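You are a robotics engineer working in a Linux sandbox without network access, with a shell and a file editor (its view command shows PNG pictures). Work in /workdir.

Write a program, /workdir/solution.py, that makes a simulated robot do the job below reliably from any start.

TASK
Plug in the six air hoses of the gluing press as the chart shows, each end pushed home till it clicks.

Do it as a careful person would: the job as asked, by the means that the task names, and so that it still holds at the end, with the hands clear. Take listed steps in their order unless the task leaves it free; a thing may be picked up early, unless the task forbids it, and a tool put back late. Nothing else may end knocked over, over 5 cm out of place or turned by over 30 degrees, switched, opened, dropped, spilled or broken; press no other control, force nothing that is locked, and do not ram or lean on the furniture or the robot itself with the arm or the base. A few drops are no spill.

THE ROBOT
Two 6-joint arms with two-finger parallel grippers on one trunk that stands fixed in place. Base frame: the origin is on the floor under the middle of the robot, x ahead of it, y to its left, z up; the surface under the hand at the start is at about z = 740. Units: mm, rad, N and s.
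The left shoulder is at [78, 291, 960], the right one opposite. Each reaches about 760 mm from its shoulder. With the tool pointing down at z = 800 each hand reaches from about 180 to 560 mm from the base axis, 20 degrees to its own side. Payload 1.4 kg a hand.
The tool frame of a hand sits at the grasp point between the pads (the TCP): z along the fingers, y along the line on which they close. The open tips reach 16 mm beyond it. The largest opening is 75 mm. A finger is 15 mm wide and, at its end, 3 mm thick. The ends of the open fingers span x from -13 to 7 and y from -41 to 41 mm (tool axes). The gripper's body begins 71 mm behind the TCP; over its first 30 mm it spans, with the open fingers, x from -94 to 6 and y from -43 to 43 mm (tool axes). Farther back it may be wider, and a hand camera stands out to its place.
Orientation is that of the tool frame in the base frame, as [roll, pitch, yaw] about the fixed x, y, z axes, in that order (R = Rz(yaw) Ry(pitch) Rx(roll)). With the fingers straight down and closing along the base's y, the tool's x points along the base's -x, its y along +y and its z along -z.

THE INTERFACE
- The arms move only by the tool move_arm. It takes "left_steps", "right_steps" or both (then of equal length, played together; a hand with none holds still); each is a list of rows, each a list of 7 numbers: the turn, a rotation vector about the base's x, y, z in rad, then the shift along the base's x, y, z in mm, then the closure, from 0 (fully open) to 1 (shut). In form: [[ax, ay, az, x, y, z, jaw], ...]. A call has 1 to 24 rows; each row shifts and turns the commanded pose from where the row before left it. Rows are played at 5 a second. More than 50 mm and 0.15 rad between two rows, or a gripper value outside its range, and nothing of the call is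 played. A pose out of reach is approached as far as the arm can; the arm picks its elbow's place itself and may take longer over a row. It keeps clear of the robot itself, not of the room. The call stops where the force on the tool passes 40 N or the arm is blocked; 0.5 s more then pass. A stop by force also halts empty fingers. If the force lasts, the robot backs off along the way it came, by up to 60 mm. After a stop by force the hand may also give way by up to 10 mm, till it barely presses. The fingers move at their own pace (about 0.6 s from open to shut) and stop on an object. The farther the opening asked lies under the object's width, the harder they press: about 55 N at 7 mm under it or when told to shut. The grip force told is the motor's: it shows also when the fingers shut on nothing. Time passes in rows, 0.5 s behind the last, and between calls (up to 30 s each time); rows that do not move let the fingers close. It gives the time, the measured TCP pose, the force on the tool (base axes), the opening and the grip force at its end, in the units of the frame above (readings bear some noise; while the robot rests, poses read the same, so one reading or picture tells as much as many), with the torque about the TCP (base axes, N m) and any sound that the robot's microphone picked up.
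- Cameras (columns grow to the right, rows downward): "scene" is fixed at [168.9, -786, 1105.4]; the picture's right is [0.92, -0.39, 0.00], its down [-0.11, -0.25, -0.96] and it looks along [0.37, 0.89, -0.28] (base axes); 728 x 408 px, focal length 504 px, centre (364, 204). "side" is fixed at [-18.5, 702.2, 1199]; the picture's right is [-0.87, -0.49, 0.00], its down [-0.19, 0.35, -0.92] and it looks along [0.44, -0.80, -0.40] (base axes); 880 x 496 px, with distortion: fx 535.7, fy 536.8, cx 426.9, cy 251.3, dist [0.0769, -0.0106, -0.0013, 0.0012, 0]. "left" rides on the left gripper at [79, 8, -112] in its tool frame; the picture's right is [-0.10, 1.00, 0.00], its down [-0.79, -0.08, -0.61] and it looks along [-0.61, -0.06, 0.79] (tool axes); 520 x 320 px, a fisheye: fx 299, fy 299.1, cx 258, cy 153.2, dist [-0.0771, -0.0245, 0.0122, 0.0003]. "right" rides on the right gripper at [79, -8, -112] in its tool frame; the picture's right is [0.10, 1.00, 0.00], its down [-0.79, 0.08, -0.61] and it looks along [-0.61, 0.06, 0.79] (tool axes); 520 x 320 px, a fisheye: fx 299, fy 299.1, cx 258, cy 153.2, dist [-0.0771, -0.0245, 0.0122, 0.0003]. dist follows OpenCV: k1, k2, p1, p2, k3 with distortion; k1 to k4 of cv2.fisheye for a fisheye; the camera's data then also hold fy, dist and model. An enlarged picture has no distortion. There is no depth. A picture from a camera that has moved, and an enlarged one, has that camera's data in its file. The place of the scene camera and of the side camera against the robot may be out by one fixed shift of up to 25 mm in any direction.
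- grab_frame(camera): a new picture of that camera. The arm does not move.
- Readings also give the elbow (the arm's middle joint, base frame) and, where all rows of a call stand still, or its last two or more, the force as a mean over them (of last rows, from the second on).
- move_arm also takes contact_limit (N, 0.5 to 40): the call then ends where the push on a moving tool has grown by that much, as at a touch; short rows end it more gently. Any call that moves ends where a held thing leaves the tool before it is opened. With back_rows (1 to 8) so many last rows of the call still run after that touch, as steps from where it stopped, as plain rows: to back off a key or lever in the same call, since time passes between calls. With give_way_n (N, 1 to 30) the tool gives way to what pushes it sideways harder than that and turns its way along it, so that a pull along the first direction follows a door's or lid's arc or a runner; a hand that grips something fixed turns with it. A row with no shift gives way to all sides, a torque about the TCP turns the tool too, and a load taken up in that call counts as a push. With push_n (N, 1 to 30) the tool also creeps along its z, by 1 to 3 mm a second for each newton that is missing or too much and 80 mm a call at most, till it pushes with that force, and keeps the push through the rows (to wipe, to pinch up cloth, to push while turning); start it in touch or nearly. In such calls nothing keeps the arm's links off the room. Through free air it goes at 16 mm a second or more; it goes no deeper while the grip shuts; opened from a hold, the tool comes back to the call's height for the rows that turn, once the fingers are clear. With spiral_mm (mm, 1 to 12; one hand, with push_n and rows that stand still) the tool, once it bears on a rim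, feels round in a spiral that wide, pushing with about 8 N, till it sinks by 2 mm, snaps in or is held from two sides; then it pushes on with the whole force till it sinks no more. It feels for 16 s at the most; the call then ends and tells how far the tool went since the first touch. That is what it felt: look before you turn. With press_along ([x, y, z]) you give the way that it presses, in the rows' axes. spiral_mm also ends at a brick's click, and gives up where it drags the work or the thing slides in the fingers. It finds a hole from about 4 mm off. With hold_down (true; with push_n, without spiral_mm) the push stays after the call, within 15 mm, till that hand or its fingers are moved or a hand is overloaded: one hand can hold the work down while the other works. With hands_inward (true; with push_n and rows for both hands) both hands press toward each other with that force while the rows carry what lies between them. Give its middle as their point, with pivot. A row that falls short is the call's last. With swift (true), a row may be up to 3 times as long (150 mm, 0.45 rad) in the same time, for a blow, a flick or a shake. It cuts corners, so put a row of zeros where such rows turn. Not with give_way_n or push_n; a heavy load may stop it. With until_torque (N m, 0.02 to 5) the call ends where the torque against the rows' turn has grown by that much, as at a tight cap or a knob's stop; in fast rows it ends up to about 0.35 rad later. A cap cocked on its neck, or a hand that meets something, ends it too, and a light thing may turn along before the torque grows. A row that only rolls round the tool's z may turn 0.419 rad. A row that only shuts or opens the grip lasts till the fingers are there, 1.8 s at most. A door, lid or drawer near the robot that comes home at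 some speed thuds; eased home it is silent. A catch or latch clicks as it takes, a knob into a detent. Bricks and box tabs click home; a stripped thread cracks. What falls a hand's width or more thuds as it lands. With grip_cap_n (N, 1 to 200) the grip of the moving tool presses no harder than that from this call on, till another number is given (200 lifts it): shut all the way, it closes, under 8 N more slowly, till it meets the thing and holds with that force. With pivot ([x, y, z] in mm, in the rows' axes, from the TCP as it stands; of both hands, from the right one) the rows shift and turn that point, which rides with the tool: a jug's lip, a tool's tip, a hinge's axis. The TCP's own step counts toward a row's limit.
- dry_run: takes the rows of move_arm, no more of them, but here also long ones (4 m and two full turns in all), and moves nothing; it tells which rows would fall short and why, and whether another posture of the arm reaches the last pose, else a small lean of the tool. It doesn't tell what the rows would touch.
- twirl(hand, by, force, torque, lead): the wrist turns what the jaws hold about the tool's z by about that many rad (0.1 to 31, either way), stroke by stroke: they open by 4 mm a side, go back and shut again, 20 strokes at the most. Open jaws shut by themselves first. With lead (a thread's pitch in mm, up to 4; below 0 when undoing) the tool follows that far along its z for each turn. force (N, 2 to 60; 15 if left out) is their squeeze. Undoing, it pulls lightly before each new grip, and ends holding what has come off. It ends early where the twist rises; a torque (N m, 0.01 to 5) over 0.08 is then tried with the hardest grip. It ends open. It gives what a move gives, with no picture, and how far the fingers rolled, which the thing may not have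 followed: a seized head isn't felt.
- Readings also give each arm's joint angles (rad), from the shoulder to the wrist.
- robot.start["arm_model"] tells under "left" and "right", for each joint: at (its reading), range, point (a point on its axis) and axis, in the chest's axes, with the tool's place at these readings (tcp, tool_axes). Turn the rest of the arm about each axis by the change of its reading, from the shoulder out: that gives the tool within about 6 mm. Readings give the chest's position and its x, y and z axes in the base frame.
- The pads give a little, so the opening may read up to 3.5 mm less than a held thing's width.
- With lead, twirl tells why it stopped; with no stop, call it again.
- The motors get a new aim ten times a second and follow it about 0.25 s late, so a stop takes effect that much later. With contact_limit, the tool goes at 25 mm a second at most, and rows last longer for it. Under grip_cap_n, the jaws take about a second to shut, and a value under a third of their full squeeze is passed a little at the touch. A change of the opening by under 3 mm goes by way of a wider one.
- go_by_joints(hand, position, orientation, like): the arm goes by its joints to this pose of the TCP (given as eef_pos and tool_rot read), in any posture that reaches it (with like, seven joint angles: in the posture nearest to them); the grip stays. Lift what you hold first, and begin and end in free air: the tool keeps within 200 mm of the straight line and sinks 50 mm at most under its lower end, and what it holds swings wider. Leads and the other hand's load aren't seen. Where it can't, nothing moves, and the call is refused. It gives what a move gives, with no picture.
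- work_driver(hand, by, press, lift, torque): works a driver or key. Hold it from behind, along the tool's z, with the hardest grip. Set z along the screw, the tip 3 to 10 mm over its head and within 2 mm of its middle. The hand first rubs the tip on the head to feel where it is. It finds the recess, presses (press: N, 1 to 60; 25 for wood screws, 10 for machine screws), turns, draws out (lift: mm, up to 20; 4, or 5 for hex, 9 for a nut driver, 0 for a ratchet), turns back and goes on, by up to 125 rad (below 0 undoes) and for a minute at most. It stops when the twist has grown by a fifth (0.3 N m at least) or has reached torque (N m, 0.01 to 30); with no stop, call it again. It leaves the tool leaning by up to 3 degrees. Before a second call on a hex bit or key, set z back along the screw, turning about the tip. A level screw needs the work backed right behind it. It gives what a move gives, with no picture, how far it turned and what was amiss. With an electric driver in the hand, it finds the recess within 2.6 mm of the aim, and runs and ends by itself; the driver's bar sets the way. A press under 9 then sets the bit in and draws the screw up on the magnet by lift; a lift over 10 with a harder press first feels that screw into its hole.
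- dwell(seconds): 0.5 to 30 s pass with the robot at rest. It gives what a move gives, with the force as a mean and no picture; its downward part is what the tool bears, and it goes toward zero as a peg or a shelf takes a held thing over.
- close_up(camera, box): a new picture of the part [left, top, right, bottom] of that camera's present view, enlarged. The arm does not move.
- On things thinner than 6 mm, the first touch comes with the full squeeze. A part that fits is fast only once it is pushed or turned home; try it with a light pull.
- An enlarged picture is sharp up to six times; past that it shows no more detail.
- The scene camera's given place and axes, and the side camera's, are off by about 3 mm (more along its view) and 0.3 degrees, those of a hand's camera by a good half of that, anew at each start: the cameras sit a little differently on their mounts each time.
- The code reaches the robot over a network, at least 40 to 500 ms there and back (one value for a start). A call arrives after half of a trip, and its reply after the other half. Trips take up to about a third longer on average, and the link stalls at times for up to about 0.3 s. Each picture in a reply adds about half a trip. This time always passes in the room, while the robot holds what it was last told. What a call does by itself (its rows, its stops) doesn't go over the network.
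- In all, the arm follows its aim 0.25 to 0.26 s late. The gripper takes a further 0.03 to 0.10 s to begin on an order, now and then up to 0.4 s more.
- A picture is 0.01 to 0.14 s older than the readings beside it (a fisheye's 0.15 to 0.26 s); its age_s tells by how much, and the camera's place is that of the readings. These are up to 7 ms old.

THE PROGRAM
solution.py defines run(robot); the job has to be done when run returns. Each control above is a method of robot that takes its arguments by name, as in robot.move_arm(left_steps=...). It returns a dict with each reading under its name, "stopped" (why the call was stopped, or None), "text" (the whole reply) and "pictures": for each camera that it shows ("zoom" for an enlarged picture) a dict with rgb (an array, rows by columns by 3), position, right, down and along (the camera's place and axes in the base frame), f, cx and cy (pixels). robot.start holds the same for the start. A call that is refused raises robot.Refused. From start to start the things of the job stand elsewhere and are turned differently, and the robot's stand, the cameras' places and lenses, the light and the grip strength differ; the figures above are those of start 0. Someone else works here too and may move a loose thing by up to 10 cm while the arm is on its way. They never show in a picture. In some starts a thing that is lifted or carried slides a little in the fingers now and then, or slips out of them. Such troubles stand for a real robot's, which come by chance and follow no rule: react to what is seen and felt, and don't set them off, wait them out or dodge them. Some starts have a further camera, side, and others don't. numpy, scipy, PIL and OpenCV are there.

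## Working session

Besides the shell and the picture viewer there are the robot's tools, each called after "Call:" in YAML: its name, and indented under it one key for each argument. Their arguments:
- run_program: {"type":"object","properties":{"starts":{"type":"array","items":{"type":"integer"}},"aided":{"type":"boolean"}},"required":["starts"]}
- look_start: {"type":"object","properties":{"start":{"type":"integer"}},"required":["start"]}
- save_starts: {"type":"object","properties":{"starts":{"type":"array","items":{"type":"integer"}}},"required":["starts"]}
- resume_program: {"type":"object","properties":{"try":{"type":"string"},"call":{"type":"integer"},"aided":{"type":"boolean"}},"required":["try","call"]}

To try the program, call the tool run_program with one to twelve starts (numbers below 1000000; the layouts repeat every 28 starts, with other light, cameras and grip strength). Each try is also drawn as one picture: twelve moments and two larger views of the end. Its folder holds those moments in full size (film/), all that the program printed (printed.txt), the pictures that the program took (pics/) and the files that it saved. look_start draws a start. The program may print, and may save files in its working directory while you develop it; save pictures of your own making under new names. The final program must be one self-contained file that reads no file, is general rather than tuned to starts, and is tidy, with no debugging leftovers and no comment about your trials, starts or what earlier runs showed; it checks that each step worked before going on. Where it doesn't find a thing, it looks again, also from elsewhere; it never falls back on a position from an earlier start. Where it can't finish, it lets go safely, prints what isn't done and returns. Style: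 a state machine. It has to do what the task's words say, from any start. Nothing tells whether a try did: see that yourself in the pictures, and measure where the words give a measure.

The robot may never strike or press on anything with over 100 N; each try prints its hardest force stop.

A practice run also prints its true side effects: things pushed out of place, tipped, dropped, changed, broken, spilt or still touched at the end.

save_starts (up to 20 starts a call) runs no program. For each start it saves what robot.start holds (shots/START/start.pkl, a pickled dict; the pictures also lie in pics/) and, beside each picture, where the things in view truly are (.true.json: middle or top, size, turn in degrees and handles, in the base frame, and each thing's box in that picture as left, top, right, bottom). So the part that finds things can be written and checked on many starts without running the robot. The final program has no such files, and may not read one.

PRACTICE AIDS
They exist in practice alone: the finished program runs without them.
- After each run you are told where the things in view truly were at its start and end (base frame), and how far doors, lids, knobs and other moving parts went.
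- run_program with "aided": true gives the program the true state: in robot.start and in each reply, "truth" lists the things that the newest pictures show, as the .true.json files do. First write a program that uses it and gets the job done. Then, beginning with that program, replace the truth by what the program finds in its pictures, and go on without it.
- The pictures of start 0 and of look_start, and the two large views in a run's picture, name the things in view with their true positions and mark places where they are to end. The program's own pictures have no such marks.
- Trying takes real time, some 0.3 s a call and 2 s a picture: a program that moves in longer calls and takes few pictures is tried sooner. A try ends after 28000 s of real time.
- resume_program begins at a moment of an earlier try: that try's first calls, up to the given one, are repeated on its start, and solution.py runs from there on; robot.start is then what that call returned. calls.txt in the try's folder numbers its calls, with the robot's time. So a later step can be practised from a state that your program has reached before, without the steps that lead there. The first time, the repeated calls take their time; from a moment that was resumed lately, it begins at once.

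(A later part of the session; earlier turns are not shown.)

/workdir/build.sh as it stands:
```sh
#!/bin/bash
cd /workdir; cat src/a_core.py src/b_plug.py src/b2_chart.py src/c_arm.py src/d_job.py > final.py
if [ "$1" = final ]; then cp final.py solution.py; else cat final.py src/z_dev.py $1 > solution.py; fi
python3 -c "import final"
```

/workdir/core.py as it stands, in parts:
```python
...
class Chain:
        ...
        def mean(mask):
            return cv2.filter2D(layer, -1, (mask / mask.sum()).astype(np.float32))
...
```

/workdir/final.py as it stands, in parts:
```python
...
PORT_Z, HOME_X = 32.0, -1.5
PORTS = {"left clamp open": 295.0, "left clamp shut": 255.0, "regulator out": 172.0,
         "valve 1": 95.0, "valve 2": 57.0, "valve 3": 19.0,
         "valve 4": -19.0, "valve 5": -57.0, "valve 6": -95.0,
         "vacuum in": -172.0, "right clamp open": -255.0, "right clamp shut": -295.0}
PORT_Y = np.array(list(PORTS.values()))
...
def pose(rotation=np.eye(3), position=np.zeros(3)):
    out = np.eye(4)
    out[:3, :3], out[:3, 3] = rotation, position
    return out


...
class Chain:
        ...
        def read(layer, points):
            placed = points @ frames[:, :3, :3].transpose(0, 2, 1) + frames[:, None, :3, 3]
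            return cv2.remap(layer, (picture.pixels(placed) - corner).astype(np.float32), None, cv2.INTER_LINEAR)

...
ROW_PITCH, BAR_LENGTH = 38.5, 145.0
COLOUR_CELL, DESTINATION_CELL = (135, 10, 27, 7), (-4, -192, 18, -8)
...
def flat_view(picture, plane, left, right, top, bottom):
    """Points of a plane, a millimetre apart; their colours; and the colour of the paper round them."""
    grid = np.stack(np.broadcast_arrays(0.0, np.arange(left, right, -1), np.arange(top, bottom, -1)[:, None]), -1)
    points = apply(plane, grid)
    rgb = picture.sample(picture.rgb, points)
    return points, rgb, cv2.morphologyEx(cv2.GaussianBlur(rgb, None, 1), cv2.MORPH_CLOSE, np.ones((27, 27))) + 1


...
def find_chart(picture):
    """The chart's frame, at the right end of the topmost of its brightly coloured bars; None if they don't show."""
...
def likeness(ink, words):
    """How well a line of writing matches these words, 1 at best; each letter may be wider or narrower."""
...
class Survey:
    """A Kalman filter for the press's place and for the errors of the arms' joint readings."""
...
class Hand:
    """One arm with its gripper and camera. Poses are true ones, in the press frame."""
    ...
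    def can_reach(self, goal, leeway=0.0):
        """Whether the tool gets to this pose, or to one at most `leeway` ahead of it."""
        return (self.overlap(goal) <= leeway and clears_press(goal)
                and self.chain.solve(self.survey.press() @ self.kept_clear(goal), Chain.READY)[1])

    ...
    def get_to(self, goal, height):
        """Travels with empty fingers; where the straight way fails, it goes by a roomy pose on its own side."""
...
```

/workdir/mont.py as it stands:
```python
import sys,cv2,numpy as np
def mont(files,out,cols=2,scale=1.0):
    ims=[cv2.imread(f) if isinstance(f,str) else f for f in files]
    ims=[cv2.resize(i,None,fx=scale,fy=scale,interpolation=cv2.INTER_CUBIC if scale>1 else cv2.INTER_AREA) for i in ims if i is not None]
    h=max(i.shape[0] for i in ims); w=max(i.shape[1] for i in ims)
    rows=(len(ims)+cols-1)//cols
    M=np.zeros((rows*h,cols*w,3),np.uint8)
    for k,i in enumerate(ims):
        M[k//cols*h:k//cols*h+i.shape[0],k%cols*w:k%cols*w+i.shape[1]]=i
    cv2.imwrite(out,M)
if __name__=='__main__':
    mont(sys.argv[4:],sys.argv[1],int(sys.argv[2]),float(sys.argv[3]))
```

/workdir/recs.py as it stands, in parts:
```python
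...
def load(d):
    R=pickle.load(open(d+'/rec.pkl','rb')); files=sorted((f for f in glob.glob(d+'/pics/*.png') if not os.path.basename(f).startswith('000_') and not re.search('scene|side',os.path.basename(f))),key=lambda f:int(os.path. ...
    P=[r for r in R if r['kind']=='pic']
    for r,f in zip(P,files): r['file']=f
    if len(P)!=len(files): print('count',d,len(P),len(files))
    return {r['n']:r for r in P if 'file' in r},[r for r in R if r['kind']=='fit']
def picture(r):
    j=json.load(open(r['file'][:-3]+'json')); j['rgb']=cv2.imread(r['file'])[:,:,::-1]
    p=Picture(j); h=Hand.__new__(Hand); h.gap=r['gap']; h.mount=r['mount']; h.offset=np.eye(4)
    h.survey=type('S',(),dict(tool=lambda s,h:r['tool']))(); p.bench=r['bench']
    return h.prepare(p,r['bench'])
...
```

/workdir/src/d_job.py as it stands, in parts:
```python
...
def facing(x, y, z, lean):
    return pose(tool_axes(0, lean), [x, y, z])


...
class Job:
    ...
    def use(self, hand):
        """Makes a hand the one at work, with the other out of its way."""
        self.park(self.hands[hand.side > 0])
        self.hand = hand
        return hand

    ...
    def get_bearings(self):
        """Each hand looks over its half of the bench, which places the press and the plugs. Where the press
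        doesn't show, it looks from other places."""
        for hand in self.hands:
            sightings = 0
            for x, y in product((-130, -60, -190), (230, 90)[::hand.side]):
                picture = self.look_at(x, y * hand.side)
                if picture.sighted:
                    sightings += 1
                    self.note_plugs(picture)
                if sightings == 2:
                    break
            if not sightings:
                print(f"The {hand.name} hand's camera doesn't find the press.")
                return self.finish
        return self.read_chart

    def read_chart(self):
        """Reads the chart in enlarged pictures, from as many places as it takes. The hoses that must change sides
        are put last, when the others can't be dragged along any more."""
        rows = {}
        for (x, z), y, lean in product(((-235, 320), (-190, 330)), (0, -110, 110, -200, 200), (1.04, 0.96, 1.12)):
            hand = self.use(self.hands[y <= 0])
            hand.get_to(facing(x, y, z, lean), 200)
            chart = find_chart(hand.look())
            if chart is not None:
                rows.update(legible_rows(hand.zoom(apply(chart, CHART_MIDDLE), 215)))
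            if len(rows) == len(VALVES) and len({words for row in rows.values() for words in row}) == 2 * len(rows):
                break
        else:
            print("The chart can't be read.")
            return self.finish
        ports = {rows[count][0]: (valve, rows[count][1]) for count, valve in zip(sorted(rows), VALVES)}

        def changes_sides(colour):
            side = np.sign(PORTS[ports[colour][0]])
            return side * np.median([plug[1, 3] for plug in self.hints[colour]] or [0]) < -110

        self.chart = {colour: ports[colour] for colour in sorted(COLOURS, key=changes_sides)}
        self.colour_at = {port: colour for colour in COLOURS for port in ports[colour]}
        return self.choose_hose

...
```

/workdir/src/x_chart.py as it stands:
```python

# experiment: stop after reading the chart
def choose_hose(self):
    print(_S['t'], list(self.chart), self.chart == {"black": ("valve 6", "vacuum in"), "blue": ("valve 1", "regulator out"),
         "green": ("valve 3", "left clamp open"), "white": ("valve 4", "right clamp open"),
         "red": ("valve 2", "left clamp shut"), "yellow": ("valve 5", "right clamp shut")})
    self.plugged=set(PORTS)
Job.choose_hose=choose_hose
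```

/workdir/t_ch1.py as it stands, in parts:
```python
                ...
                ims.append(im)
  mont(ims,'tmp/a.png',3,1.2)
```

Call:
run_program:
  starts: [0,1,2,3,4,5,6,7,8,9,20,21]

```text
start 0: the program ran to its end; ended at 49 s after 18 calls; force stops 0; side effects: none; picture: runs/024_start0/film.png
truly, at the start (base frame, mm): yellow air hose middle [297.0, 329.0, 743.0]; yellow hose plug middle [422.0, 289.0, 747.0], turned -120.0 degrees; yellow hose plug middle [395.0, 242.0, 747.0], turned -120.0 degrees; blue air hose middle [351.0, 191.0, 743.0]; blue hose plug middle [474.0, 236.0, 747.0], turned -82.0 degrees; blue hose plug middle [482.0, 183.0, 747.0], turned -82.0 degrees; green air hose middle [356.0, 82.0, 743.0]; green hose plug middle [485.0, 65.0, 747.0], turned -109.0 degrees; green hose plug middle [467.0, 14.0, 747.0], turned -109.0 degrees; black air hose middle [353.0, -12.0, 743.0]; black hose plug middle [477.0, -53.0, 747.0], turned -120.0 degrees; black hose plug middle [450.0, -99.0, 747.0], turned -120.0 degrees; red air hose middle [351.0, -168.0, 743.0]; red hose plug middle [481.0, -153.0, 747.0], turned -95.0 degrees; red hose plug middle [476.0, -206.0, 747.0], turned -95.0 degrees; white air hose middle [341.0, -286.0, 743.0]
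truly, at the end (base frame, mm): yellow air hose middle [297.0, 329.0, 743.0]; yellow hose plug middle [422.0, 289.0, 747.0], turned -120.0 degrees; yellow hose plug middle [395.0, 242.0, 747.0], turned -120.0 degrees; blue air hose middle [351.0, 191.0, 743.0]; blue hose plug middle [474.0, 236.0, 747.0], turned -82.0 degrees; blue hose plug middle [482.0, 183.0, 747.0], turned -82.0 degrees; green air hose middle [356.0, 82.0, 743.0]; green hose plug middle [485.0, 65.0, 747.0], turned -109.0 degrees; green hose plug middle [467.0, 14.0, 747.0], turned -109.0 degrees; black air hose middle [353.0, -12.0, 743.0]; black hose plug middle [477.0, -53.0, 747.0], turned -120.0 degrees; black hose plug middle [450.0, -99.0, 747.0], turned -120.0 degrees; red air hose middle [351.0, -168.0, 743.0]; red hose plug middle [481.0, -153.0, 747.0], turned -95.0 degrees; red hose plug middle [476.0, -206.0, 747.0], turned -95.0 degrees; white air hose middle [341.0, -286.0, 743.0]
48.2 ['black', 'blue', 'green', 'white', 'red', 'yellow'] True

start 1: the program ran to its end; ended at 47 s after 17 calls; force stops 0; side effects: none; picture: runs/024_start1/film.png
truly, at the start (base frame, mm): yellow air hose middle [368.0, 257.0, 743.0]; yellow hose plug middle [458.0, 352.0, 747.0], turned -55.0 degrees; yellow hose plug middle [489.0, 308.0, 747.0], turned -55.0 degrees; blue air hose middle [269.0, 83.0, 744.0]; blue hose plug middle [369.0, 166.0, 747.0], turned -64.0 degrees; blue hose plug middle [396.0, 119.0, 747.0], turned -63.0 degrees; green air hose middle [317.0, 65.0, 745.0]; green hose plug middle [447.0, 58.0, 747.0], turned -103.0 degrees; green hose plug middle [433.0, 5.0, 747.0], turned -108.0 degrees; black air hose middle [342.0, -101.0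, 743.0]; black hose plug middle [468.0, -68.0, 747.0], turned -87.0 degrees; black hose plug middle [471.0, -122.0, 747.0], turned -87.0 degrees; red air hose middle [279.0, -172.0, 743.0]; red hose plug middle [409.0, -177.0, 747.0], turned -104.0 degrees; red hose plug middle [396.0, -227.0, 747.0], turned -102.0 degrees; white air hose middle [363.0, -272.0, 743.0]
truly, at the end (base frame, mm): yellow air hose middle [368.0, 257.0, 743.0]; yellow hose plug middle [458.0, 352.0, 747.0], turned -55.0 degrees; yellow hose plug middle [489.0, 308.0, 747.0], turned -55.0 degrees; blue air hose middle [269.0, 83.0, 744.0]; blue hose plug middle [369.0, 166.0, 747.0], turned -64.0 degrees; blue hose plug middle [396.0, 119.0, 747.0], turned -63.0 degrees; green air hose middle [317.0, 65.0, 745.0]; green hose plug middle [447.0, 58.0, 747.0], turned -103.0 degrees; green hose plug middle [433.0, 5.0, 747.0], turned -108.0 degrees; black air hose middle [342.0, -101.0, 743.0]; black hose plug middle [468.0, -68.0, 747.0], turned -87.0 degrees; black hose plug middle [471.0, -122.0, 747.0], turned -87.0 degrees; red air hose middle [279.0, -172.0, 743.0]; red hose plug middle [409.0, -177.0, 747.0], turned -104.0 degrees; red hose plug middle [396.0, -227.0, 747.0], turned -102.0 degrees; white air hose middle [363.0, -272.0, 743.0]
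46.8 ['black', 'blue', 'green', 'white', 'red', 'yellow'] True

start 2: the program ran to its end; ended at 51 s after 18 calls; force stops 0; side effects: none; picture: runs/024_start2/film.png
truly, at the start (base frame, mm): yellow air hose middle [256.0, 344.0, 743.0]; yellow hose plug middle [381.0, 299.0, 747.0], turned -120.0 degrees; yellow hose plug middle [354.0, 262.0, 747.0], turned -120.0 degrees; blue air hose middle [300.0, 246.0, 743.0]; blue hose plug middle [424.0, 204.0, 747.0], turned -120.0 degrees; blue hose plug middle [395.0, 158.0, 747.0], turned -122.0 degrees; green air hose middle [352.0, 53.0, 743.0]; green hose plug middle [481.0, 69.0, 747.0], turned -95.0 degrees; green hose plug middle [477.0, 15.0, 747.0], turned -95.0 degrees; black air hose middle [344.0, -105.0, 743.0]; black hose plug middle [456.0, -39.0, 747.0], turned -71.0 degrees; black hose plug middle [473.0, -90.0, 747.0], turned -71.0 degrees; red air hose middle [328.0, -211.0, 744.0]; red hose plug middle [434.0, -174.0, 747.0], turned -62.0 degrees; red hose plug middle [460.0, -222.0, 747.0], turned -62.0 degrees; white air hose middle [265.0, -220.0, 743.0]
truly, at the end (base frame, mm): yellow air hose middle [256.0, 344.0, 743.0]; yellow hose plug middle [381.0, 299.0, 747.0], turned -120.0 degrees; yellow hose plug middle [354.0, 262.0, 747.0], turned -120.0 degrees; blue air hose middle [300.0, 246.0, 743.0]; blue hose plug middle [424.0, 204.0, 747.0], turned -120.0 degrees; blue hose plug middle [395.0, 158.0, 747.0], turned -122.0 degrees; green air hose middle [352.0, 53.0, 743.0]; green hose plug middle [481.0, 69.0, 747.0], turned -95.0 degrees; green hose plug middle [477.0, 15.0, 747.0], turned -95.0 degrees; black air hose middle [344.0, -105.0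, 743.0]; black hose plug middle [456.0, -39.0, 747.0], turned -71.0 degrees; black hose plug middle [473.0, -90.0, 747.0], turned -71.0 degrees; red air hose middle [328.0, -211.0, 744.0]; red hose plug middle [434.0, -174.0, 747.0], turned -62.0 degrees; red hose plug middle [460.0, -222.0, 747.0], turned -62.0 degrees; white air hose middle [265.0, -220.0, 743.0]
50.0 ['black', 'blue', 'green', 'white', 'red', 'yellow'] True

start 3: the program ran to its end; ended at 51 s after 18 calls; force stops 0; side effects: none; picture: runs/024_start3/film.png
truly, at the start (base frame, mm): yellow air hose middle [370.0, 356.0, 743.0]; yellow hose plug middle [498.0, 334.0, 747.0], turned -112.0 degrees; yellow hose plug middle [478.0, 284.0, 747.0], turned -112.0 degrees; blue air hose middle [295.0, 185.0, 743.0]; blue hose plug middle [426.0, 181.0, 747.0], turned -104.0 degrees; blue hose plug middle [412.0, 128.0, 747.0], turned -104.0 degrees; green air hose middle [348.0, 60.0, 743.0]; green hose plug middle [479.0, 56.0, 747.0], turned -104.0 degrees; green hose plug middle [466.0, 4.0, 747.0], turned -104.0 degrees; black air hose middle [358.0, -90.0, 743.0]; black hose plug middle [484.0, -56.0, 747.0], turned -87.0 degrees; black hose plug middle [487.0, -110.0, 747.0], turned -87.0 degrees; red air hose middle [286.0, -235.0, 743.0]; red hose plug middle [381.0, -145.0, 747.0], turned -59.0 degrees; red hose plug middle [409.0, -191.0, 747.0], turned -59.0 degrees; white air hose middle [306.0, -341.0, 743.0]
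truly, at the end (base frame, mm): yellow air hose middle [370.0, 356.0, 743.0]; yellow hose plug middle [498.0, 334.0, 747.0], turned -112.0 degrees; yellow hose plug middle [478.0, 284.0, 747.0], turned -112.0 degrees; blue air hose middle [295.0, 185.0, 743.0]; blue hose plug middle [426.0, 181.0, 747.0], turned -104.0 degrees; blue hose plug middle [412.0, 128.0, 747.0], turned -104.0 degrees; green air hose middle [348.0, 60.0, 743.0]; green hose plug middle [479.0, 56.0, 747.0], turned -104.0 degrees; green hose plug middle [466.0, 4.0, 747.0], turned -104.0 degrees; black air hose middle [358.0, -90.0, 743.0]; black hose plug middle [484.0, -56.0, 747.0], turned -87.0 degrees; black hose plug middle [487.0, -110.0, 747.0], turned -87.0 degrees; red air hose middle [286.0, -235.0, 743.0]; red hose plug middle [381.0, -145.0, 747.0], turned -59.0 degrees; red hose plug middle [409.0, -191.0, 747.0], turned -59.0 degrees; white air hose middle [306.0, -341.0, 743.0]
50.5 ['black', 'blue', 'green', 'white', 'red', 'yellow'] True

start 4: the program ran to its end; ended at 52 s after 18 calls; force stops 0; side effects: none; picture: runs/024_start4/film.png
truly, at the start (base frame, mm): yellow air hose middle [339.0, 262.0, 743.0]; yellow hose plug middle [450.0, 331.0, 747.0], turned -70.0 degrees; yellow hose plug middle [469.0, 281.0, 747.0], turned -70.0 degrees; blue air hose middle [261.0, 160.0, 743.0]; blue hose plug middle [386.0, 195.0, 747.0], turned -86.0 degrees; blue hose plug middle [390.0, 142.0, 747.0], turned -86.0 degrees; green air hose middle [325.0, 83.0, 743.0]; green hose plug middle [454.0, 98.0, 747.0], turned -95.0 degrees; green hose plug middle [449.0, 45.0, 747.0], turned -95.0 degrees; black air hose middle [319.0, -82.0,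 744.0]; black hose plug middle [432.0, -11.0, 747.0], turned -70.0 degrees; black hose plug middle [443.0, -60.0, 747.0], turned -67.0 degrees; red air hose middle [323.0, -156.0, 744.0]; red hose plug middle [452.0, -142.0, 747.0], turned -95.0 degrees; red hose plug middle [447.0, -196.0, 747.0], turned -96.0 degrees; white air hose middle [315.0, -365.0, 743.0]
truly, at the end (base frame, mm): yellow air hose middle [339.0, 262.0, 743.0]; yellow hose plug middle [450.0, 331.0, 747.0], turned -70.0 degrees; yellow hose plug middle [469.0, 281.0, 747.0], turned -70.0 degrees; blue air hose middle [261.0, 160.0, 743.0]; blue hose plug middle [386.0, 195.0, 747.0], turned -86.0 degrees; blue hose plug middle [390.0, 142.0, 747.0], turned -86.0 degrees; green air hose middle [325.0, 83.0, 743.0]; green hose plug middle [454.0, 98.0, 747.0], turned -95.0 degrees; green hose plug middle [449.0, 45.0, 747.0], turned -95.0 degrees; black air hose middle [319.0, -82.0, 744.0]; black hose plug middle [432.0, -11.0, 747.0], turned -70.0 degrees; black hose plug middle [443.0, -60.0, 747.0], turned -67.0 degrees; red air hose middle [323.0, -156.0, 744.0]; red hose plug middle [452.0, -142.0, 747.0], turned -95.0 degrees; red hose plug middle [447.0, -196.0, 747.0], turned -96.0 degrees; white air hose middle [315.0, -365.0, 743.0]
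50.7 ['black', 'blue', 'green', 'white', 'red', 'yellow'] True

start 5: the program ran to its end; ended at 51 s after 18 calls; force stops 0; side effects: none; picture: runs/024_start5/film.png
truly, at the start (base frame, mm): yellow air hose middle [306.0, 308.0, 743.0]; yellow hose plug middle [437.0, 309.0, 747.0], turned -101.0 degrees; yellow hose plug middle [426.0, 256.0, 747.0], turned -101.0 degrees; blue air hose middle [269.0, 149.0, 743.0]; blue hose plug middle [400.0, 157.0, 747.0], turned -99.0 degrees; blue hose plug middle [392.0, 103.0, 747.0], turned -99.0 degrees; green air hose middle [358.0, 59.0, 743.0]; green hose plug middle [483.0, 104.0, 747.0], turned -87.0 degrees; green hose plug middle [486.0, 50.0, 747.0], turned -87.0 degrees; black air hose middle [329.0, -83.0, 743.0]; black hose plug middle [439.0, -14.0, 747.0], turned -70.0 degrees; black hose plug middle [458.0, -64.0, 747.0], turned -70.0 degrees; red air hose middle [348.0, -189.0, 744.0]; red hose plug middle [456.0, -125.0, 747.0], turned -71.0 degrees; red hose plug middle [481.0, -172.0, 747.0], turned -77.0 degrees; white air hose middle [321.0, -237.0, 744.0]
truly, at the end (base frame, mm): yellow air hose middle [306.0, 308.0, 743.0]; yellow hose plug middle [437.0, 309.0, 747.0], turned -101.0 degrees; yellow hose plug middle [426.0, 256.0, 747.0], turned -101.0 degrees; blue air hose middle [269.0, 149.0, 743.0]; blue hose plug middle [400.0, 157.0, 747.0], turned -99.0 degrees; blue hose plug middle [392.0, 103.0, 747.0], turned -99.0 degrees; green air hose middle [358.0, 59.0, 743.0]; green hose plug middle [483.0, 104.0, 747.0], turned -87.0 degrees; green hose plug middle [486.0, 50.0, 747.0], turned -87.0 degrees; black air hose middle [329.0, -83.0,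 743.0]; black hose plug middle [439.0, -14.0, 747.0], turned -70.0 degrees; black hose plug middle [458.0, -64.0, 747.0], turned -70.0 degrees; red air hose middle [348.0, -189.0, 744.0]; red hose plug middle [456.0, -125.0, 747.0], turned -71.0 degrees; red hose plug middle [481.0, -172.0, 747.0], turned -77.0 degrees; white air hose middle [321.0, -237.0, 744.0]
50.4 ['black', 'blue', 'green', 'white', 'red', 'yellow'] True

start 6: the program ran to its end; ended at 47 s after 17 calls; force stops 0; side effects: none; picture: runs/024_start6/film.png
truly, at the start (base frame, mm): yellow air hose middle [284.0, 261.0, 743.0]; yellow hose plug middle [392.0, 334.0, 747.0], turned -68.0 degrees; yellow hose plug middle [413.0, 285.0, 747.0], turned -68.0 degrees; blue air hose middle [284.0, 166.0, 743.0]; blue hose plug middle [413.0, 182.0, 747.0], turned -95.0 degrees; blue hose plug middle [409.0, 128.0, 747.0], turned -95.0 degrees; green air hose middle [366.0, 91.0, 743.0]; green hose plug middle [496.0, 107.0, 747.0], turned -95.0 degrees; green hose plug middle [491.0, 53.0, 747.0], turned -95.0 degrees; black air hose middle [328.0, -153.0, 743.0]; black hose plug middle [423.0, -63.0, 747.0], turned -63.0 degrees; black hose plug middle [450.0, -109.0, 747.0], turned -59.0 degrees; red air hose middle [325.0, -198.0, 744.0]; red hose plug middle [450.0, -166.0, 747.0], turned -84.0 degrees; red hose plug middle [454.0, -217.0, 747.0], turned -90.0 degrees; white air hose middle [290.0, -341.0, 743.0]
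truly, at the end (base frame, mm): yellow air hose middle [284.0, 261.0, 743.0]; yellow hose plug middle [392.0, 334.0, 747.0], turned -68.0 degrees; yellow hose plug middle [413.0, 285.0, 747.0], turned -68.0 degrees; blue air hose middle [284.0, 166.0, 743.0]; blue hose plug middle [413.0, 182.0, 747.0], turned -95.0 degrees; blue hose plug middle [409.0, 128.0, 747.0], turned -95.0 degrees; green air hose middle [366.0, 91.0, 743.0]; green hose plug middle [496.0, 107.0, 747.0], turned -95.0 degrees; green hose plug middle [491.0, 53.0, 747.0], turned -95.0 degrees; black air hose middle [328.0, -153.0, 743.0]; black hose plug middle [423.0, -63.0, 747.0], turned -63.0 degrees; black hose plug middle [450.0, -109.0, 747.0], turned -59.0 degrees; red air hose middle [325.0, -198.0, 744.0]; red hose plug middle [450.0, -166.0, 747.0], turned -84.0 degrees; red hose plug middle [454.0, -217.0, 747.0], turned -90.0 degrees; white air hose middle [290.0, -341.0, 743.0]
46.8 ['black', 'blue', 'green', 'white', 'red', 'yellow'] True

start 7: the program ran to its end; ended at 53 s after 18 calls; force stops 0; side effects: none; picture: runs/024_start7/film.png
truly, at the start (base frame, mm): yellow air hose middle [320.0, 199.0, 745.0]; yellow hose plug middle [412.0, 290.0, 747.0], turned -57.0 degrees; yellow hose plug middle [444.0, 246.0, 747.0], turned -57.0 degrees; blue air hose middle [359.0, 237.0, 743.0]; blue hose plug middle [483.0, 193.0, 747.0], turned -121.0 degrees; blue hose plug middle [454.0, 147.0, 747.0], turned -121.0 degrees; green air hose middle [294.0, 32.0, 743.0]; green hose plug middle [424.0, 44.0, 747.0], turned -97.0 degrees; green hose plug middle [418.0, -9.0, 747.0], turned -97.0 degrees; black air hose middle [354.0, -58.0, 743.0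]; black hose plug middle [480.0, -12.0, 747.0], turned -90.0 degrees; black hose plug middle [479.0, -66.0, 747.0], turned -90.0 degrees; red air hose middle [290.0, -168.0, 743.0]; red hose plug middle [418.0, -148.0, 747.0], turned -93.0 degrees; red hose plug middle [415.0, -202.0, 747.0], turned -93.0 degrees; white air hose middle [355.0, -262.0, 743.0]
truly, at the end (base frame, mm): yellow air hose middle [320.0, 199.0, 745.0]; yellow hose plug middle [412.0, 290.0, 747.0], turned -57.0 degrees; yellow hose plug middle [444.0, 246.0, 747.0], turned -57.0 degrees; blue air hose middle [359.0, 237.0, 743.0]; blue hose plug middle [483.0, 193.0, 747.0], turned -121.0 degrees; blue hose plug middle [454.0, 147.0, 747.0], turned -121.0 degrees; green air hose middle [294.0, 32.0, 743.0]; green hose plug middle [424.0, 44.0, 747.0], turned -97.0 degrees; green hose plug middle [418.0, -9.0, 747.0], turned -97.0 degrees; black air hose middle [354.0, -58.0, 743.0]; black hose plug middle [480.0, -12.0, 747.0], turned -90.0 degrees; black hose plug middle [479.0, -66.0, 747.0], turned -90.0 degrees; red air hose middle [290.0, -168.0, 743.0]; red hose plug middle [418.0, -148.0, 747.0], turned -93.0 degrees; red hose plug middle [415.0, -202.0, 747.0], turned -93.0 degrees; white air hose middle [355.0, -262.0, 743.0]
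51.8 ['black', 'blue', 'green', 'white', 'red', 'yellow'] True

start 8: the program ran to its end; ended at 48 s after 17 calls; force stops 0; side effects: none; picture: runs/024_start8/film.png
truly, at the start (base frame, mm): yellow air hose middle [309.0, 247.0, 743.0]; yellow hose plug middle [423.0, 312.0, 747.0], turned -72.0 degrees; yellow hose plug middle [439.0, 260.0, 747.0], turned -72.0 degrees; blue air hose middle [288.0, 126.0, 743.0]; blue hose plug middle [410.0, 172.0, 747.0], turned -81.0 degrees; blue hose plug middle [418.0, 118.0, 747.0], turned -81.0 degrees; green air hose middle [310.0, -18.0, 743.0]; green hose plug middle [416.0, 58.0, 747.0], turned -66.0 degrees; green hose plug middle [438.0, 8.0, 747.0], turned -66.0 degrees; black air hose middle [302.0, -121.0, 744.0]; black hose plug middle [427.0, -65.0, 747.0], turned -75.0 degrees; black hose plug middle [424.0, -119.0, 747.0], turned -72.0 degrees; red air hose middle [327.0, -194.0, 744.0]; red hose plug middle [450.0, -188.0, 747.0], turned -99.0 degrees; red hose plug middle [454.0, -236.0, 747.0], turned -100.0 degrees; white air hose middle [299.0, -287.0, 743.0]
truly, at the end (base frame, mm): yellow air hose middle [309.0, 247.0, 743.0]; yellow hose plug middle [423.0, 312.0, 747.0], turned -72.0 degrees; yellow hose plug middle [439.0, 260.0, 747.0], turned -72.0 degrees; blue air hose middle [288.0, 126.0, 743.0]; blue hose plug middle [410.0, 172.0, 747.0], turned -81.0 degrees; blue hose plug middle [418.0, 118.0, 747.0], turned -81.0 degrees; green air hose middle [310.0, -18.0, 743.0]; green hose plug middle [416.0, 58.0, 747.0], turned -66.0 degrees; green hose plug middle [438.0, 8.0, 747.0], turned -66.0 degrees; black air hose middle [302.0, -121.0, 744.0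]; black hose plug middle [427.0, -65.0, 747.0], turned -75.0 degrees; black hose plug middle [424.0, -119.0, 747.0], turned -72.0 degrees; red air hose middle [327.0, -194.0, 744.0]; red hose plug middle [450.0, -188.0, 747.0], turned -99.0 degrees; red hose plug middle [454.0, -236.0, 747.0], turned -100.0 degrees; white air hose middle [299.0, -287.0, 743.0]
47.7 ['black', 'blue', 'green', 'white', 'red', 'yellow'] True

start 9: the program ran to its end; ended at 91 s after 43 calls; force stops 0; side effects: none; picture: runs/024_start9/film.png
truly, at the start (base frame, mm): yellow air hose middle [310.0, 268.0, 743.0]; yellow hose plug middle [424.0, 332.0, 747.0], turned -73.0 degrees; yellow hose plug middle [440.0, 280.0, 747.0], turned -73.0 degrees; blue air hose middle [322.0, 174.0, 743.0]; blue hose plug middle [453.0, 167.0, 747.0], turned -105.0 degrees; blue hose plug middle [439.0, 115.0, 747.0], turned -105.0 degrees; green air hose middle [321.0, 32.0, 744.0]; green hose plug middle [445.0, 57.0, 747.0], turned -88.0 degrees; green hose plug middle [451.0, 6.0, 747.0], turned -95.0 degrees; black air hose middle [339.0, -18.0, 743.0]; black hose plug middle [466.0, -59.0, 747.0], turned -117.0 degrees; black hose plug middle [434.0, -101.0, 747.0], turned -111.0 degrees; red air hose middle [332.0, -201.0, 743.0]; red hose plug middle [454.0, -183.0, 747.0], turned -82.0 degrees; red hose plug middle [462.0, -236.0, 747.0], turned -82.0 degrees; white air hose middle [259.0, -248.0, 743.0]
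truly, at the end (base frame, mm): yellow air hose middle [310.0, 268.0, 743.0]; yellow hose plug middle [424.0, 332.0, 747.0], turned -73.0 degrees; yellow hose plug middle [440.0, 280.0, 747.0], turned -73.0 degrees; blue air hose middle [322.0, 174.0, 743.0]; blue hose plug middle [453.0, 167.0, 747.0], turned -105.0 degrees; blue hose plug middle [439.0, 115.0, 747.0], turned -105.0 degrees; green air hose middle [321.0, 32.0, 744.0]; green hose plug middle [445.0, 57.0, 747.0], turned -88.0 degrees; green hose plug middle [451.0, 6.0, 747.0], turned -95.0 degrees; black air hose middle [339.0, -18.0, 743.0]; black hose plug middle [466.0, -59.0, 747.0], turned -117.0 degrees; black hose plug middle [434.0, -101.0, 747.0], turned -111.0 degrees; red air hose middle [332.0, -201.0, 743.0]; red hose plug middle [454.0, -183.0, 747.0], turned -82.0 degrees; red hose plug middle [462.0, -236.0, 747.0], turned -82.0 degrees; white air hose middle [259.0, -248.0, 743.0]
89.6 ['black', 'blue', 'green', 'white', 'red', 'yellow'] True

start 20: the program ran to its end; ended at 50 s after 17 calls; force stops 0; side effects: none; picture: runs/024_start20/film.png
truly, at the start (base frame, mm): yellow air hose middle [356.0, 327.0, 744.0]; yellow hose plug middle [479.0, 371.0, 747.0], turned -81.0 degrees; yellow hose plug middle [487.0, 317.0, 747.0], turned -83.0 degrees; blue air hose middle [311.0, 251.0, 744.0]; blue hose plug middle [434.0, 216.0, 747.0], turned -119.0 degrees; blue hose plug middle [415.0, 167.0, 747.0], turned -118.0 degrees; green air hose middle [327.0, 89.0, 743.0]; green hose plug middle [456.0, 69.0, 747.0], turned -111.0 degrees; green hose plug middle [437.0, 19.0, 747.0], turned -111.0 degrees; black air hose middle [334.0, -25.0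, 743.0]; black hose plug middle [458.0, -67.0, 747.0], turned -120.0 degrees; black hose plug middle [430.0, -113.0, 747.0], turned -120.0 degrees; red air hose middle [259.0, -178.0, 743.0]; red hose plug middle [386.0, -155.0, 747.0], turned -92.0 degrees; red hose plug middle [386.0, -210.0, 747.0], turned -92.0 degrees; white air hose middle [344.0, -207.0, 743.0]
truly, at the end (base frame, mm): yellow air hose middle [356.0, 327.0, 744.0]; yellow hose plug middle [479.0, 371.0, 747.0], turned -81.0 degrees; yellow hose plug middle [487.0, 317.0, 747.0], turned -83.0 degrees; blue air hose middle [311.0, 251.0, 744.0]; blue hose plug middle [434.0, 216.0, 747.0], turned -119.0 degrees; blue hose plug middle [415.0, 167.0, 747.0], turned -118.0 degrees; green air hose middle [327.0, 89.0, 743.0]; green hose plug middle [456.0, 69.0, 747.0], turned -111.0 degrees; green hose plug middle [437.0, 19.0, 747.0], turned -111.0 degrees; black air hose middle [334.0, -25.0, 743.0]; black hose plug middle [458.0, -67.0, 747.0], turned -120.0 degrees; black hose plug middle [430.0, -113.0, 747.0], turned -120.0 degrees; red air hose middle [259.0, -178.0, 743.0]; red hose plug middle [386.0, -155.0, 747.0], turned -92.0 degrees; red hose plug middle [386.0, -210.0, 747.0], turned -92.0 degrees; white air hose middle [344.0, -207.0, 743.0]
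49.0 ['black', 'blue', 'green', 'white', 'red', 'yellow'] True

start 21: the program ran to its end; ended at 47 s after 17 calls; force stops 0; side effects: none; picture: runs/024_start21/film.png
truly, at the start (base frame, mm): yellow air hose middle [308.0, 336.0, 743.0]; yellow hose plug middle [439.0, 335.0, 747.0], turned -102.0 degrees; yellow hose plug middle [427.0, 282.0, 747.0], turned -102.0 degrees; blue air hose middle [324.0, 182.0, 744.0]; blue hose plug middle [442.0, 239.0, 747.0], turned -78.0 degrees; blue hose plug middle [453.0, 188.0, 747.0], turned -78.0 degrees; green air hose middle [331.0, 145.0, 744.0]; green hose plug middle [455.0, 115.0, 747.0], turned -115.0 degrees; green hose plug middle [438.0, 66.0, 747.0], turned -116.0 degrees; black air hose middle [368.0, -92.0, 743.0]; black hose plug middle [494.0, -57.0, 747.0], turned -86.0 degrees; black hose plug middle [497.0, -111.0, 747.0], turned -86.0 degrees; red air hose middle [309.0, -267.0, 743.0]; red hose plug middle [407.0, -181.0, 747.0], turned -61.0 degrees; red hose plug middle [433.0, -228.0, 747.0], turned -61.0 degrees; white air hose middle [383.0, -396.0, 743.0]
truly, at the end (base frame, mm): yellow air hose middle [308.0, 336.0, 743.0]; yellow hose plug middle [439.0, 335.0, 747.0], turned -102.0 degrees; yellow hose plug middle [427.0, 282.0, 747.0], turned -102.0 degrees; blue air hose middle [324.0, 182.0, 744.0]; blue hose plug middle [442.0, 239.0, 747.0], turned -78.0 degrees; blue hose plug middle [453.0, 188.0, 747.0], turned -78.0 degrees; green air hose middle [331.0, 145.0, 744.0]; green hose plug middle [455.0, 115.0, 747.0], turned -115.0 degrees; green hose plug middle [438.0, 66.0, 747.0], turned -116.0 degrees; black air hose middle [368.0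, -92.0, 743.0]; black hose plug middle [494.0, -57.0, 747.0], turned -86.0 degrees; black hose plug middle [497.0, -111.0, 747.0], turned -86.0 degrees; red air hose middle [309.0, -267.0, 743.0]; red hose plug middle [407.0, -181.0, 747.0], turned -61.0 degrees; red hose plug middle [433.0, -228.0, 747.0], turned -61.0 degrees; white air hose middle [383.0, -396.0, 743.0]
46.9 ['black', 'blue', 'green', 'white', 'red', 'yellow'] True
```

```bash
cd /workdir; grep -A60 READ_CHART runs/024_start9/log.txt | cut -c1-220; cat > t_ch5.py <<'E'
from recs import *
np.set_printoptions(precision=2)
ims=[]
names=['blue','red','green','white','yellow','black']; dests=['regulator out','left clamp shut','left clamp open','right clamp open','right clamp shut','vacuum in']
for d in sys.argv[1:]:
    P,F=load(d)
    for n,r in P.items():
        if r['state']=='read_chart' and r['zoom']:
            p=picture(r); f=find_chart(p); S=[]
            if f is not None:
              for row in range(6):
                for cell,words in ((COLOUR_CELL,names),(DESTINATION_CELL,dests)):
                    _,rgb,paper=flat_view(p,f@pose(position=-row*ROW_PITCH*Z),*cell); s=np.array([likeness(1-(rgb/paper).mean(2),w) for w in words]); S.append((s[row],s[row]-np.delete(s,row).max()))
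              S=np.array(S); print(d[-7:],n,f[:3,3].round(),'min score %.2f (cell %d) min margin %.2f (cell %d)'%(S[:,0].min(),S[:,0].argmin(),S[:,1].min(),S[:,1].argmin()))
            im=cv2.imread(r['file'])[::-1,::-1].copy(); im=np.clip(im*(150/np.median(im)),0,255).astype(np.uint8)[140:]; cv2.putText(im,f"{d[-7:]} {n}",(2,20),0,.7,(0,255,255)); ims.append(im)
mont(ims,'tmp/a.png',5,0.65)
E
python3 t_ch5.py runs/024_*
```

```text
READ_CHART None None try 0 t=44 n=14 
   15 55s r 10 [  1.3 -53.9  -0.3 -25.8 230.4 138.5] at [-238.6   -0.7  320.9] F [ 0.  -1.9 -2. ] gap 75.0   
  look 17 right sighted False offset [-0.2 -0.1  0.1 -0.5  0.3 -0.1]
  chart 17 [ 235.  -128.8  266. ]
  chart 18 [ 231.5 -128.2  266.4]
  rows 18 {0: ('blue', 'regulator out'), 1: ('red', 'left clamp shut'), 2: ('green', 'left clamp open'), 3: ('white', 'right clamp open'), 4: ('yellow', 'right clamp shut')}
   19 60s r 3 [ 0.3  4.3 -0.5  3.7  0.  -1.5] at [-233.3    0.   321.4] F [-0.4 -2.3 -1.6] gap 75.0   
  look 21 right sighted False offset [-0.2 -0.1  0.1 -0.5  0.3 -0.1]
  chart 21 [ 235.9 -130.   266. ]
  chart 22 [ 231.6 -129.1  266.7]
  rows 22 {0: ('blue', 'regulator out'), 1: ('red', 'left clamp shut'), 2: ('green', 'left clamp open'), 3: ('white', 'right clamp open'), 4: ('yellow', 'right clamp shut')}
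   23 64s r 4 [-0.3 -8.6 -0.  -2.7 -0.6 -1.1] at [-235.6    0.   318.3] F [0.8 1.9 0.9] gap 75.0   
  look 25 right sighted False offset [-0.2 -0.1  0.1 -0.5  0.3 -0.1]
  chart 25 [ 234.9 -126.2  265.2]
  chart 26 [ 231.2 -125.   266.2]
  rows 26 {0: ('blue', 'regulator out'), 1: ('red', 'left clamp shut'), 2: ('green', 'left clamp open'), 3: ('white', 'right clamp open'), 4: ('yellow', 'right clamp shut')}
   27 70s r 6 [  -0.2    3.7   -0.2    1.6 -110.6    1.8] at [-234.1 -110.1  321.3] F [-0.4  1.7  1. ] gap 75.0   
  look 29 right sighted False offset [-0.2 -0.1  0.1 -0.5  0.3 -0.1]
  chart 29 [ 237.2 -129.3  266.7]
  chart 30 [ 234.7 -129.   267. ]
  rows 30 {0: ('blue', 'regulator out'), 1: ('red', 'left clamp shut'), 2: ('green', 'left clamp open'), 3: ('white', 'right clamp open'), 4: ('yellow', 'right clamp shut')}
   31 74s r 3 [-0.1  5.3  0.6 -0.5  0.1 -1.5] at [-235.8 -111.   319.7] F [-1.3 -0.4 -2.2] gap 75.0   
  look 33 right sighted False offset [-0.2 -0.1  0.1 -0.5  0.3 -0.1]
  chart 33 [ 236.3 -129.9  266.4]
  chart 34 [ 233.9 -129.5  266.6]
  rows 34 {1: ('red', 'left clamp shut'), 2: ('green', 'left clamp open'), 3: ('white', 'right clamp open'), 4: ('yellow', 'right clamp shut')}
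   35 79s r 4 [-0.  -9.  -0.8 -0.4  0.8  0.1] at [-235.6 -110.4  319.4] F [1.2 1.1 1.3] gap 75.0   
  look 37 right sighted False offset [-0.2 -0.1  0.1 -0.5  0.3 -0.1]
  chart 37 [ 235.7 -127.1  266.6]
  chart 38 [ 233.7 -126.6  266.7]
  rows 38 {0: ('blue', 'regulator out'), 1: ('red', 'left clamp shut'), 2: ('green', 'left clamp open'), 3: ('white', 'right clamp open'), 4: ('yellow', 'right clamp shut')}
   39 85s r 11 [  -2.    51.9    0.1  -11.7 -295.  -102.4] at [-249.4 -398.6  220.2] F [-1.5  0.1 -1.1] gap 75.0   
   40 88s l 11 [  -0.8  -49.    -0.8   13.  -292.2  100.7] at [-238.8  108.2  314.9] F [-0.7  1.7 -0.8] gap 74.9   
  look 42 left sighted False offset [ 0.   0.   0.   0.2 -0.2  0. ]
  chart 42 [ 245.5 -124.1  262.4]
  chart 43 [ 242.6 -123.4  263.3]
  rows 43 {0: ('blue', 'regulator out'), 1: ('red', 'left clamp shut'), 2: ('green', 'left clamp open'), 3: ('white', 'right clamp open'), 4: ('yellow', 'right clamp shut'), 5: ('black', 'vacuum in')}
CHOOSE_HOSE None None try 0 t=90 n=43 
END open [] {}
_start0 18 [ 240. -114.  270.] min score 0.89 (cell 8) min margin 0.11 (cell 3)
_start1 17 [256. -61. 260.] min score 0.89 (cell 2) min margin 0.11 (cell 3)
_start2 18 [251.  -1. 268.] min score 0.88 (cell 8) min margin 0.11 (cell 5)
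start20 17 [233.  68. 270.] min score 0.91 (cell 4) min margin 0.11 (cell 3)
start21 17 [261. -62. 263.] min score 0.90 (cell 4) min margin 0.11 (cell 3)
_start3 18 [245.  83. 270.] min score 0.89 (cell 4) min margin 0.12 (cell 3)
_start4 18 [247.  47. 273.] min score 0.89 (cell 2) min margin 0.10 (cell 9)
_start5 18 [235. -70. 260.] min score 0.89 (cell 4) min margin 0.11 (cell 7)
_start6 17 [225.  76. 265.] min score 0.89 (cell 4) min margin 0.11 (cell 7)
_start7 18 [249.  13. 267.] min score 0.90 (cell 4) min margin 0.10 (cell 3)
_start8 17 [238. -26. 265.] min score 0.90 (cell 4) min margin 0.11 (cell 9)
_start9 18 [ 231. -128.  266.] min score 0.74 (cell 11) min margin 0.10 (cell 7)
_start9 22 [ 232. -129.  267.] min score 0.73 (cell 11) min margin 0.10 (cell 7)
_start9 26 [ 231. -125.  266.] min score 0.70 (cell 11) min margin 0.11 (cell 3)
_start9 30 [ 235. -129.  267.] min score 0.76 (cell 11) min margin 0.12 (cell 7)
_start9 34 [ 234. -130.  267.] min score 0.72 (cell 11) min margin 0.11 (cell 5)
_start9 38 [ 234. -127.  267.] min score 0.28 (cell 11) min margin -0.05 (cell 11)
_start9 43 [ 243. -123.  263.] min score 0.91 (cell 6) min margin 0.11 (cell 7)
```

View /workdir/tmp/a.png

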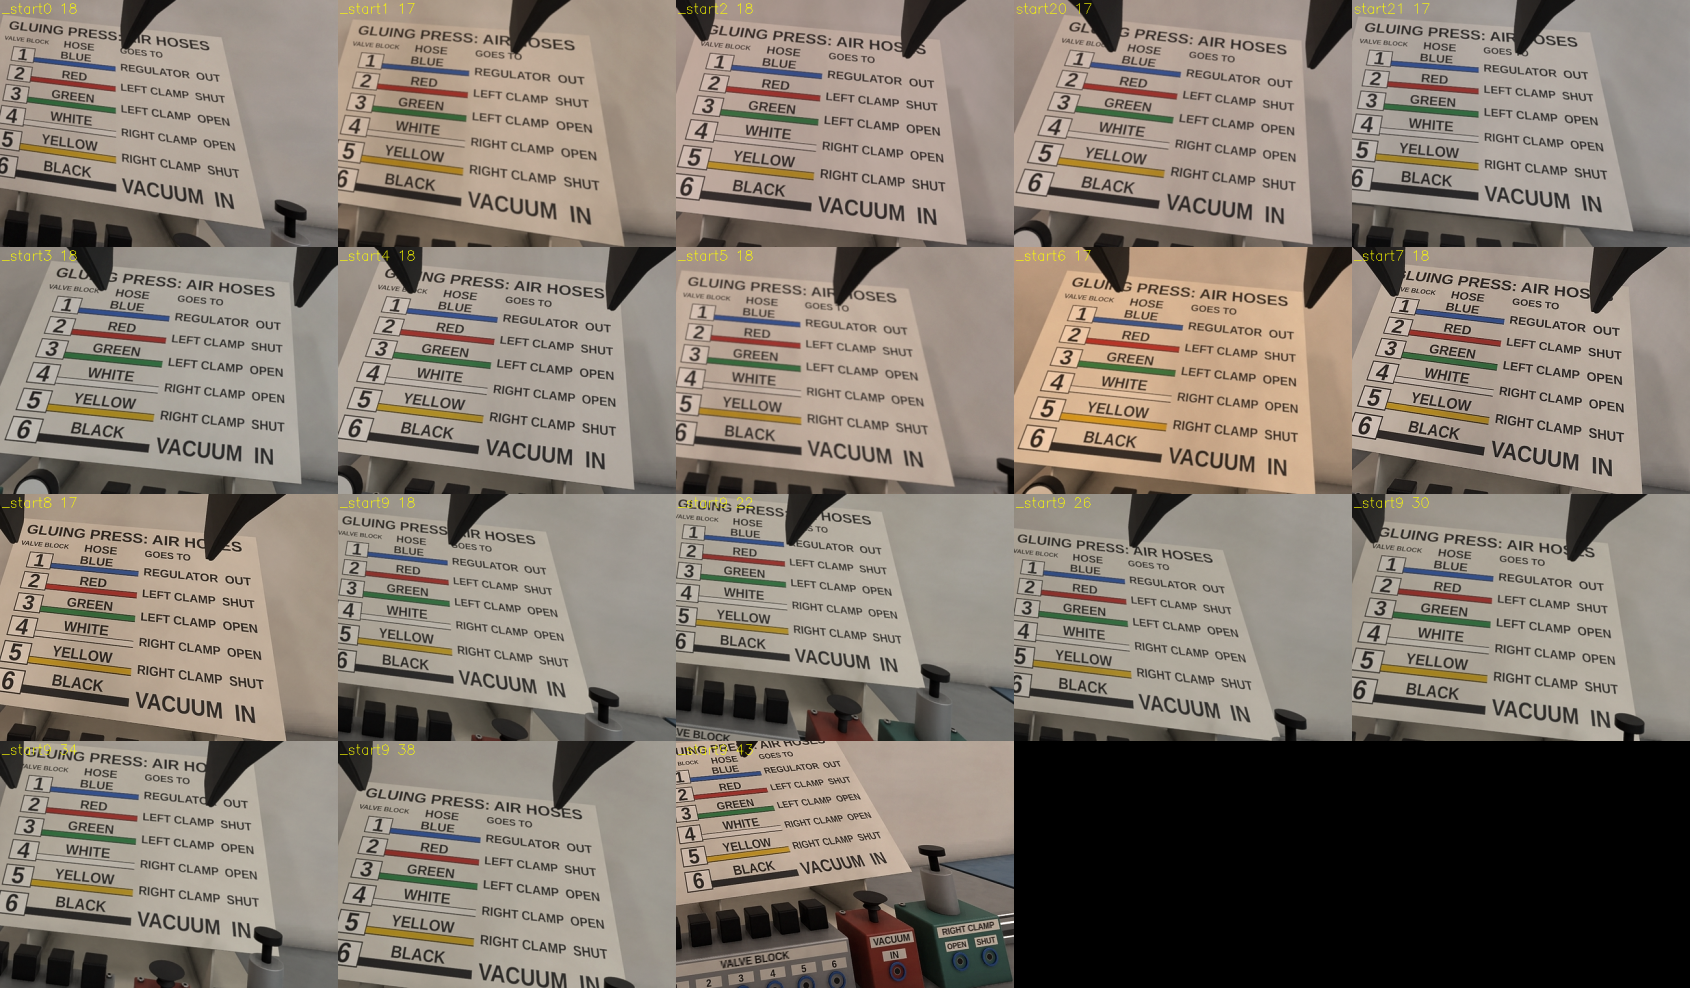

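```bash
cd /workdir; python3 - <<'E'
p='/workdir/src/d_job.py'; s=open(p).read()
a='''        for (x, z), y, lean in product(((-235, 320), (-190, 330)), (0, -110, 110, -200, 200), (1.04, 0.96, 1.12)):
            hand = self.use(self.hands[y <= 0])
            hand.get_to(facing(x, y, z, lean), 200)
'''
b='''        for tilt, (z, lean), y in product((0, 0.07, -0.07), ((370, 0.94), (320, 1.04)), (0, -110, 110)):
            hand = self.use(self.hands[y <= 0])
            hand.get_to(facing(-235, y, z, lean + tilt), 200)
'''
assert a in s; open(p,'w').write(s.replace(a,b))
E
./build.sh src/x_chart.py; python3 - <<'E'
from recs import *
for s in (0,9,20):
  class R: start=pickle.load(open(f'shots/{s}/start.pkl','rb'))
  H=[Hand(R,n,Survey()) for n in('left','right')]
  print([int(H[y<=0].can_reach(facing(-235,y,z,lean+tilt))) for tilt, (z, lean), y in product((0, 0.07, -0.07), ((370, 0.94), (320, 1.04)), (0, -110, 110))])
E
```

```text
[1, 1, 1, 1, 1, 1, 1, 1, 1, 1, 1, 1, 1, 1, 1, 1, 1, 1]
[1, 1, 1, 1, 1, 1, 1, 1, 1, 1, 1, 1, 1, 1, 1, 1, 1, 1]
[1, 1, 1, 1, 1, 1, 1, 1, 1, 1, 1, 1, 1, 1, 1, 1, 1, 1]
```

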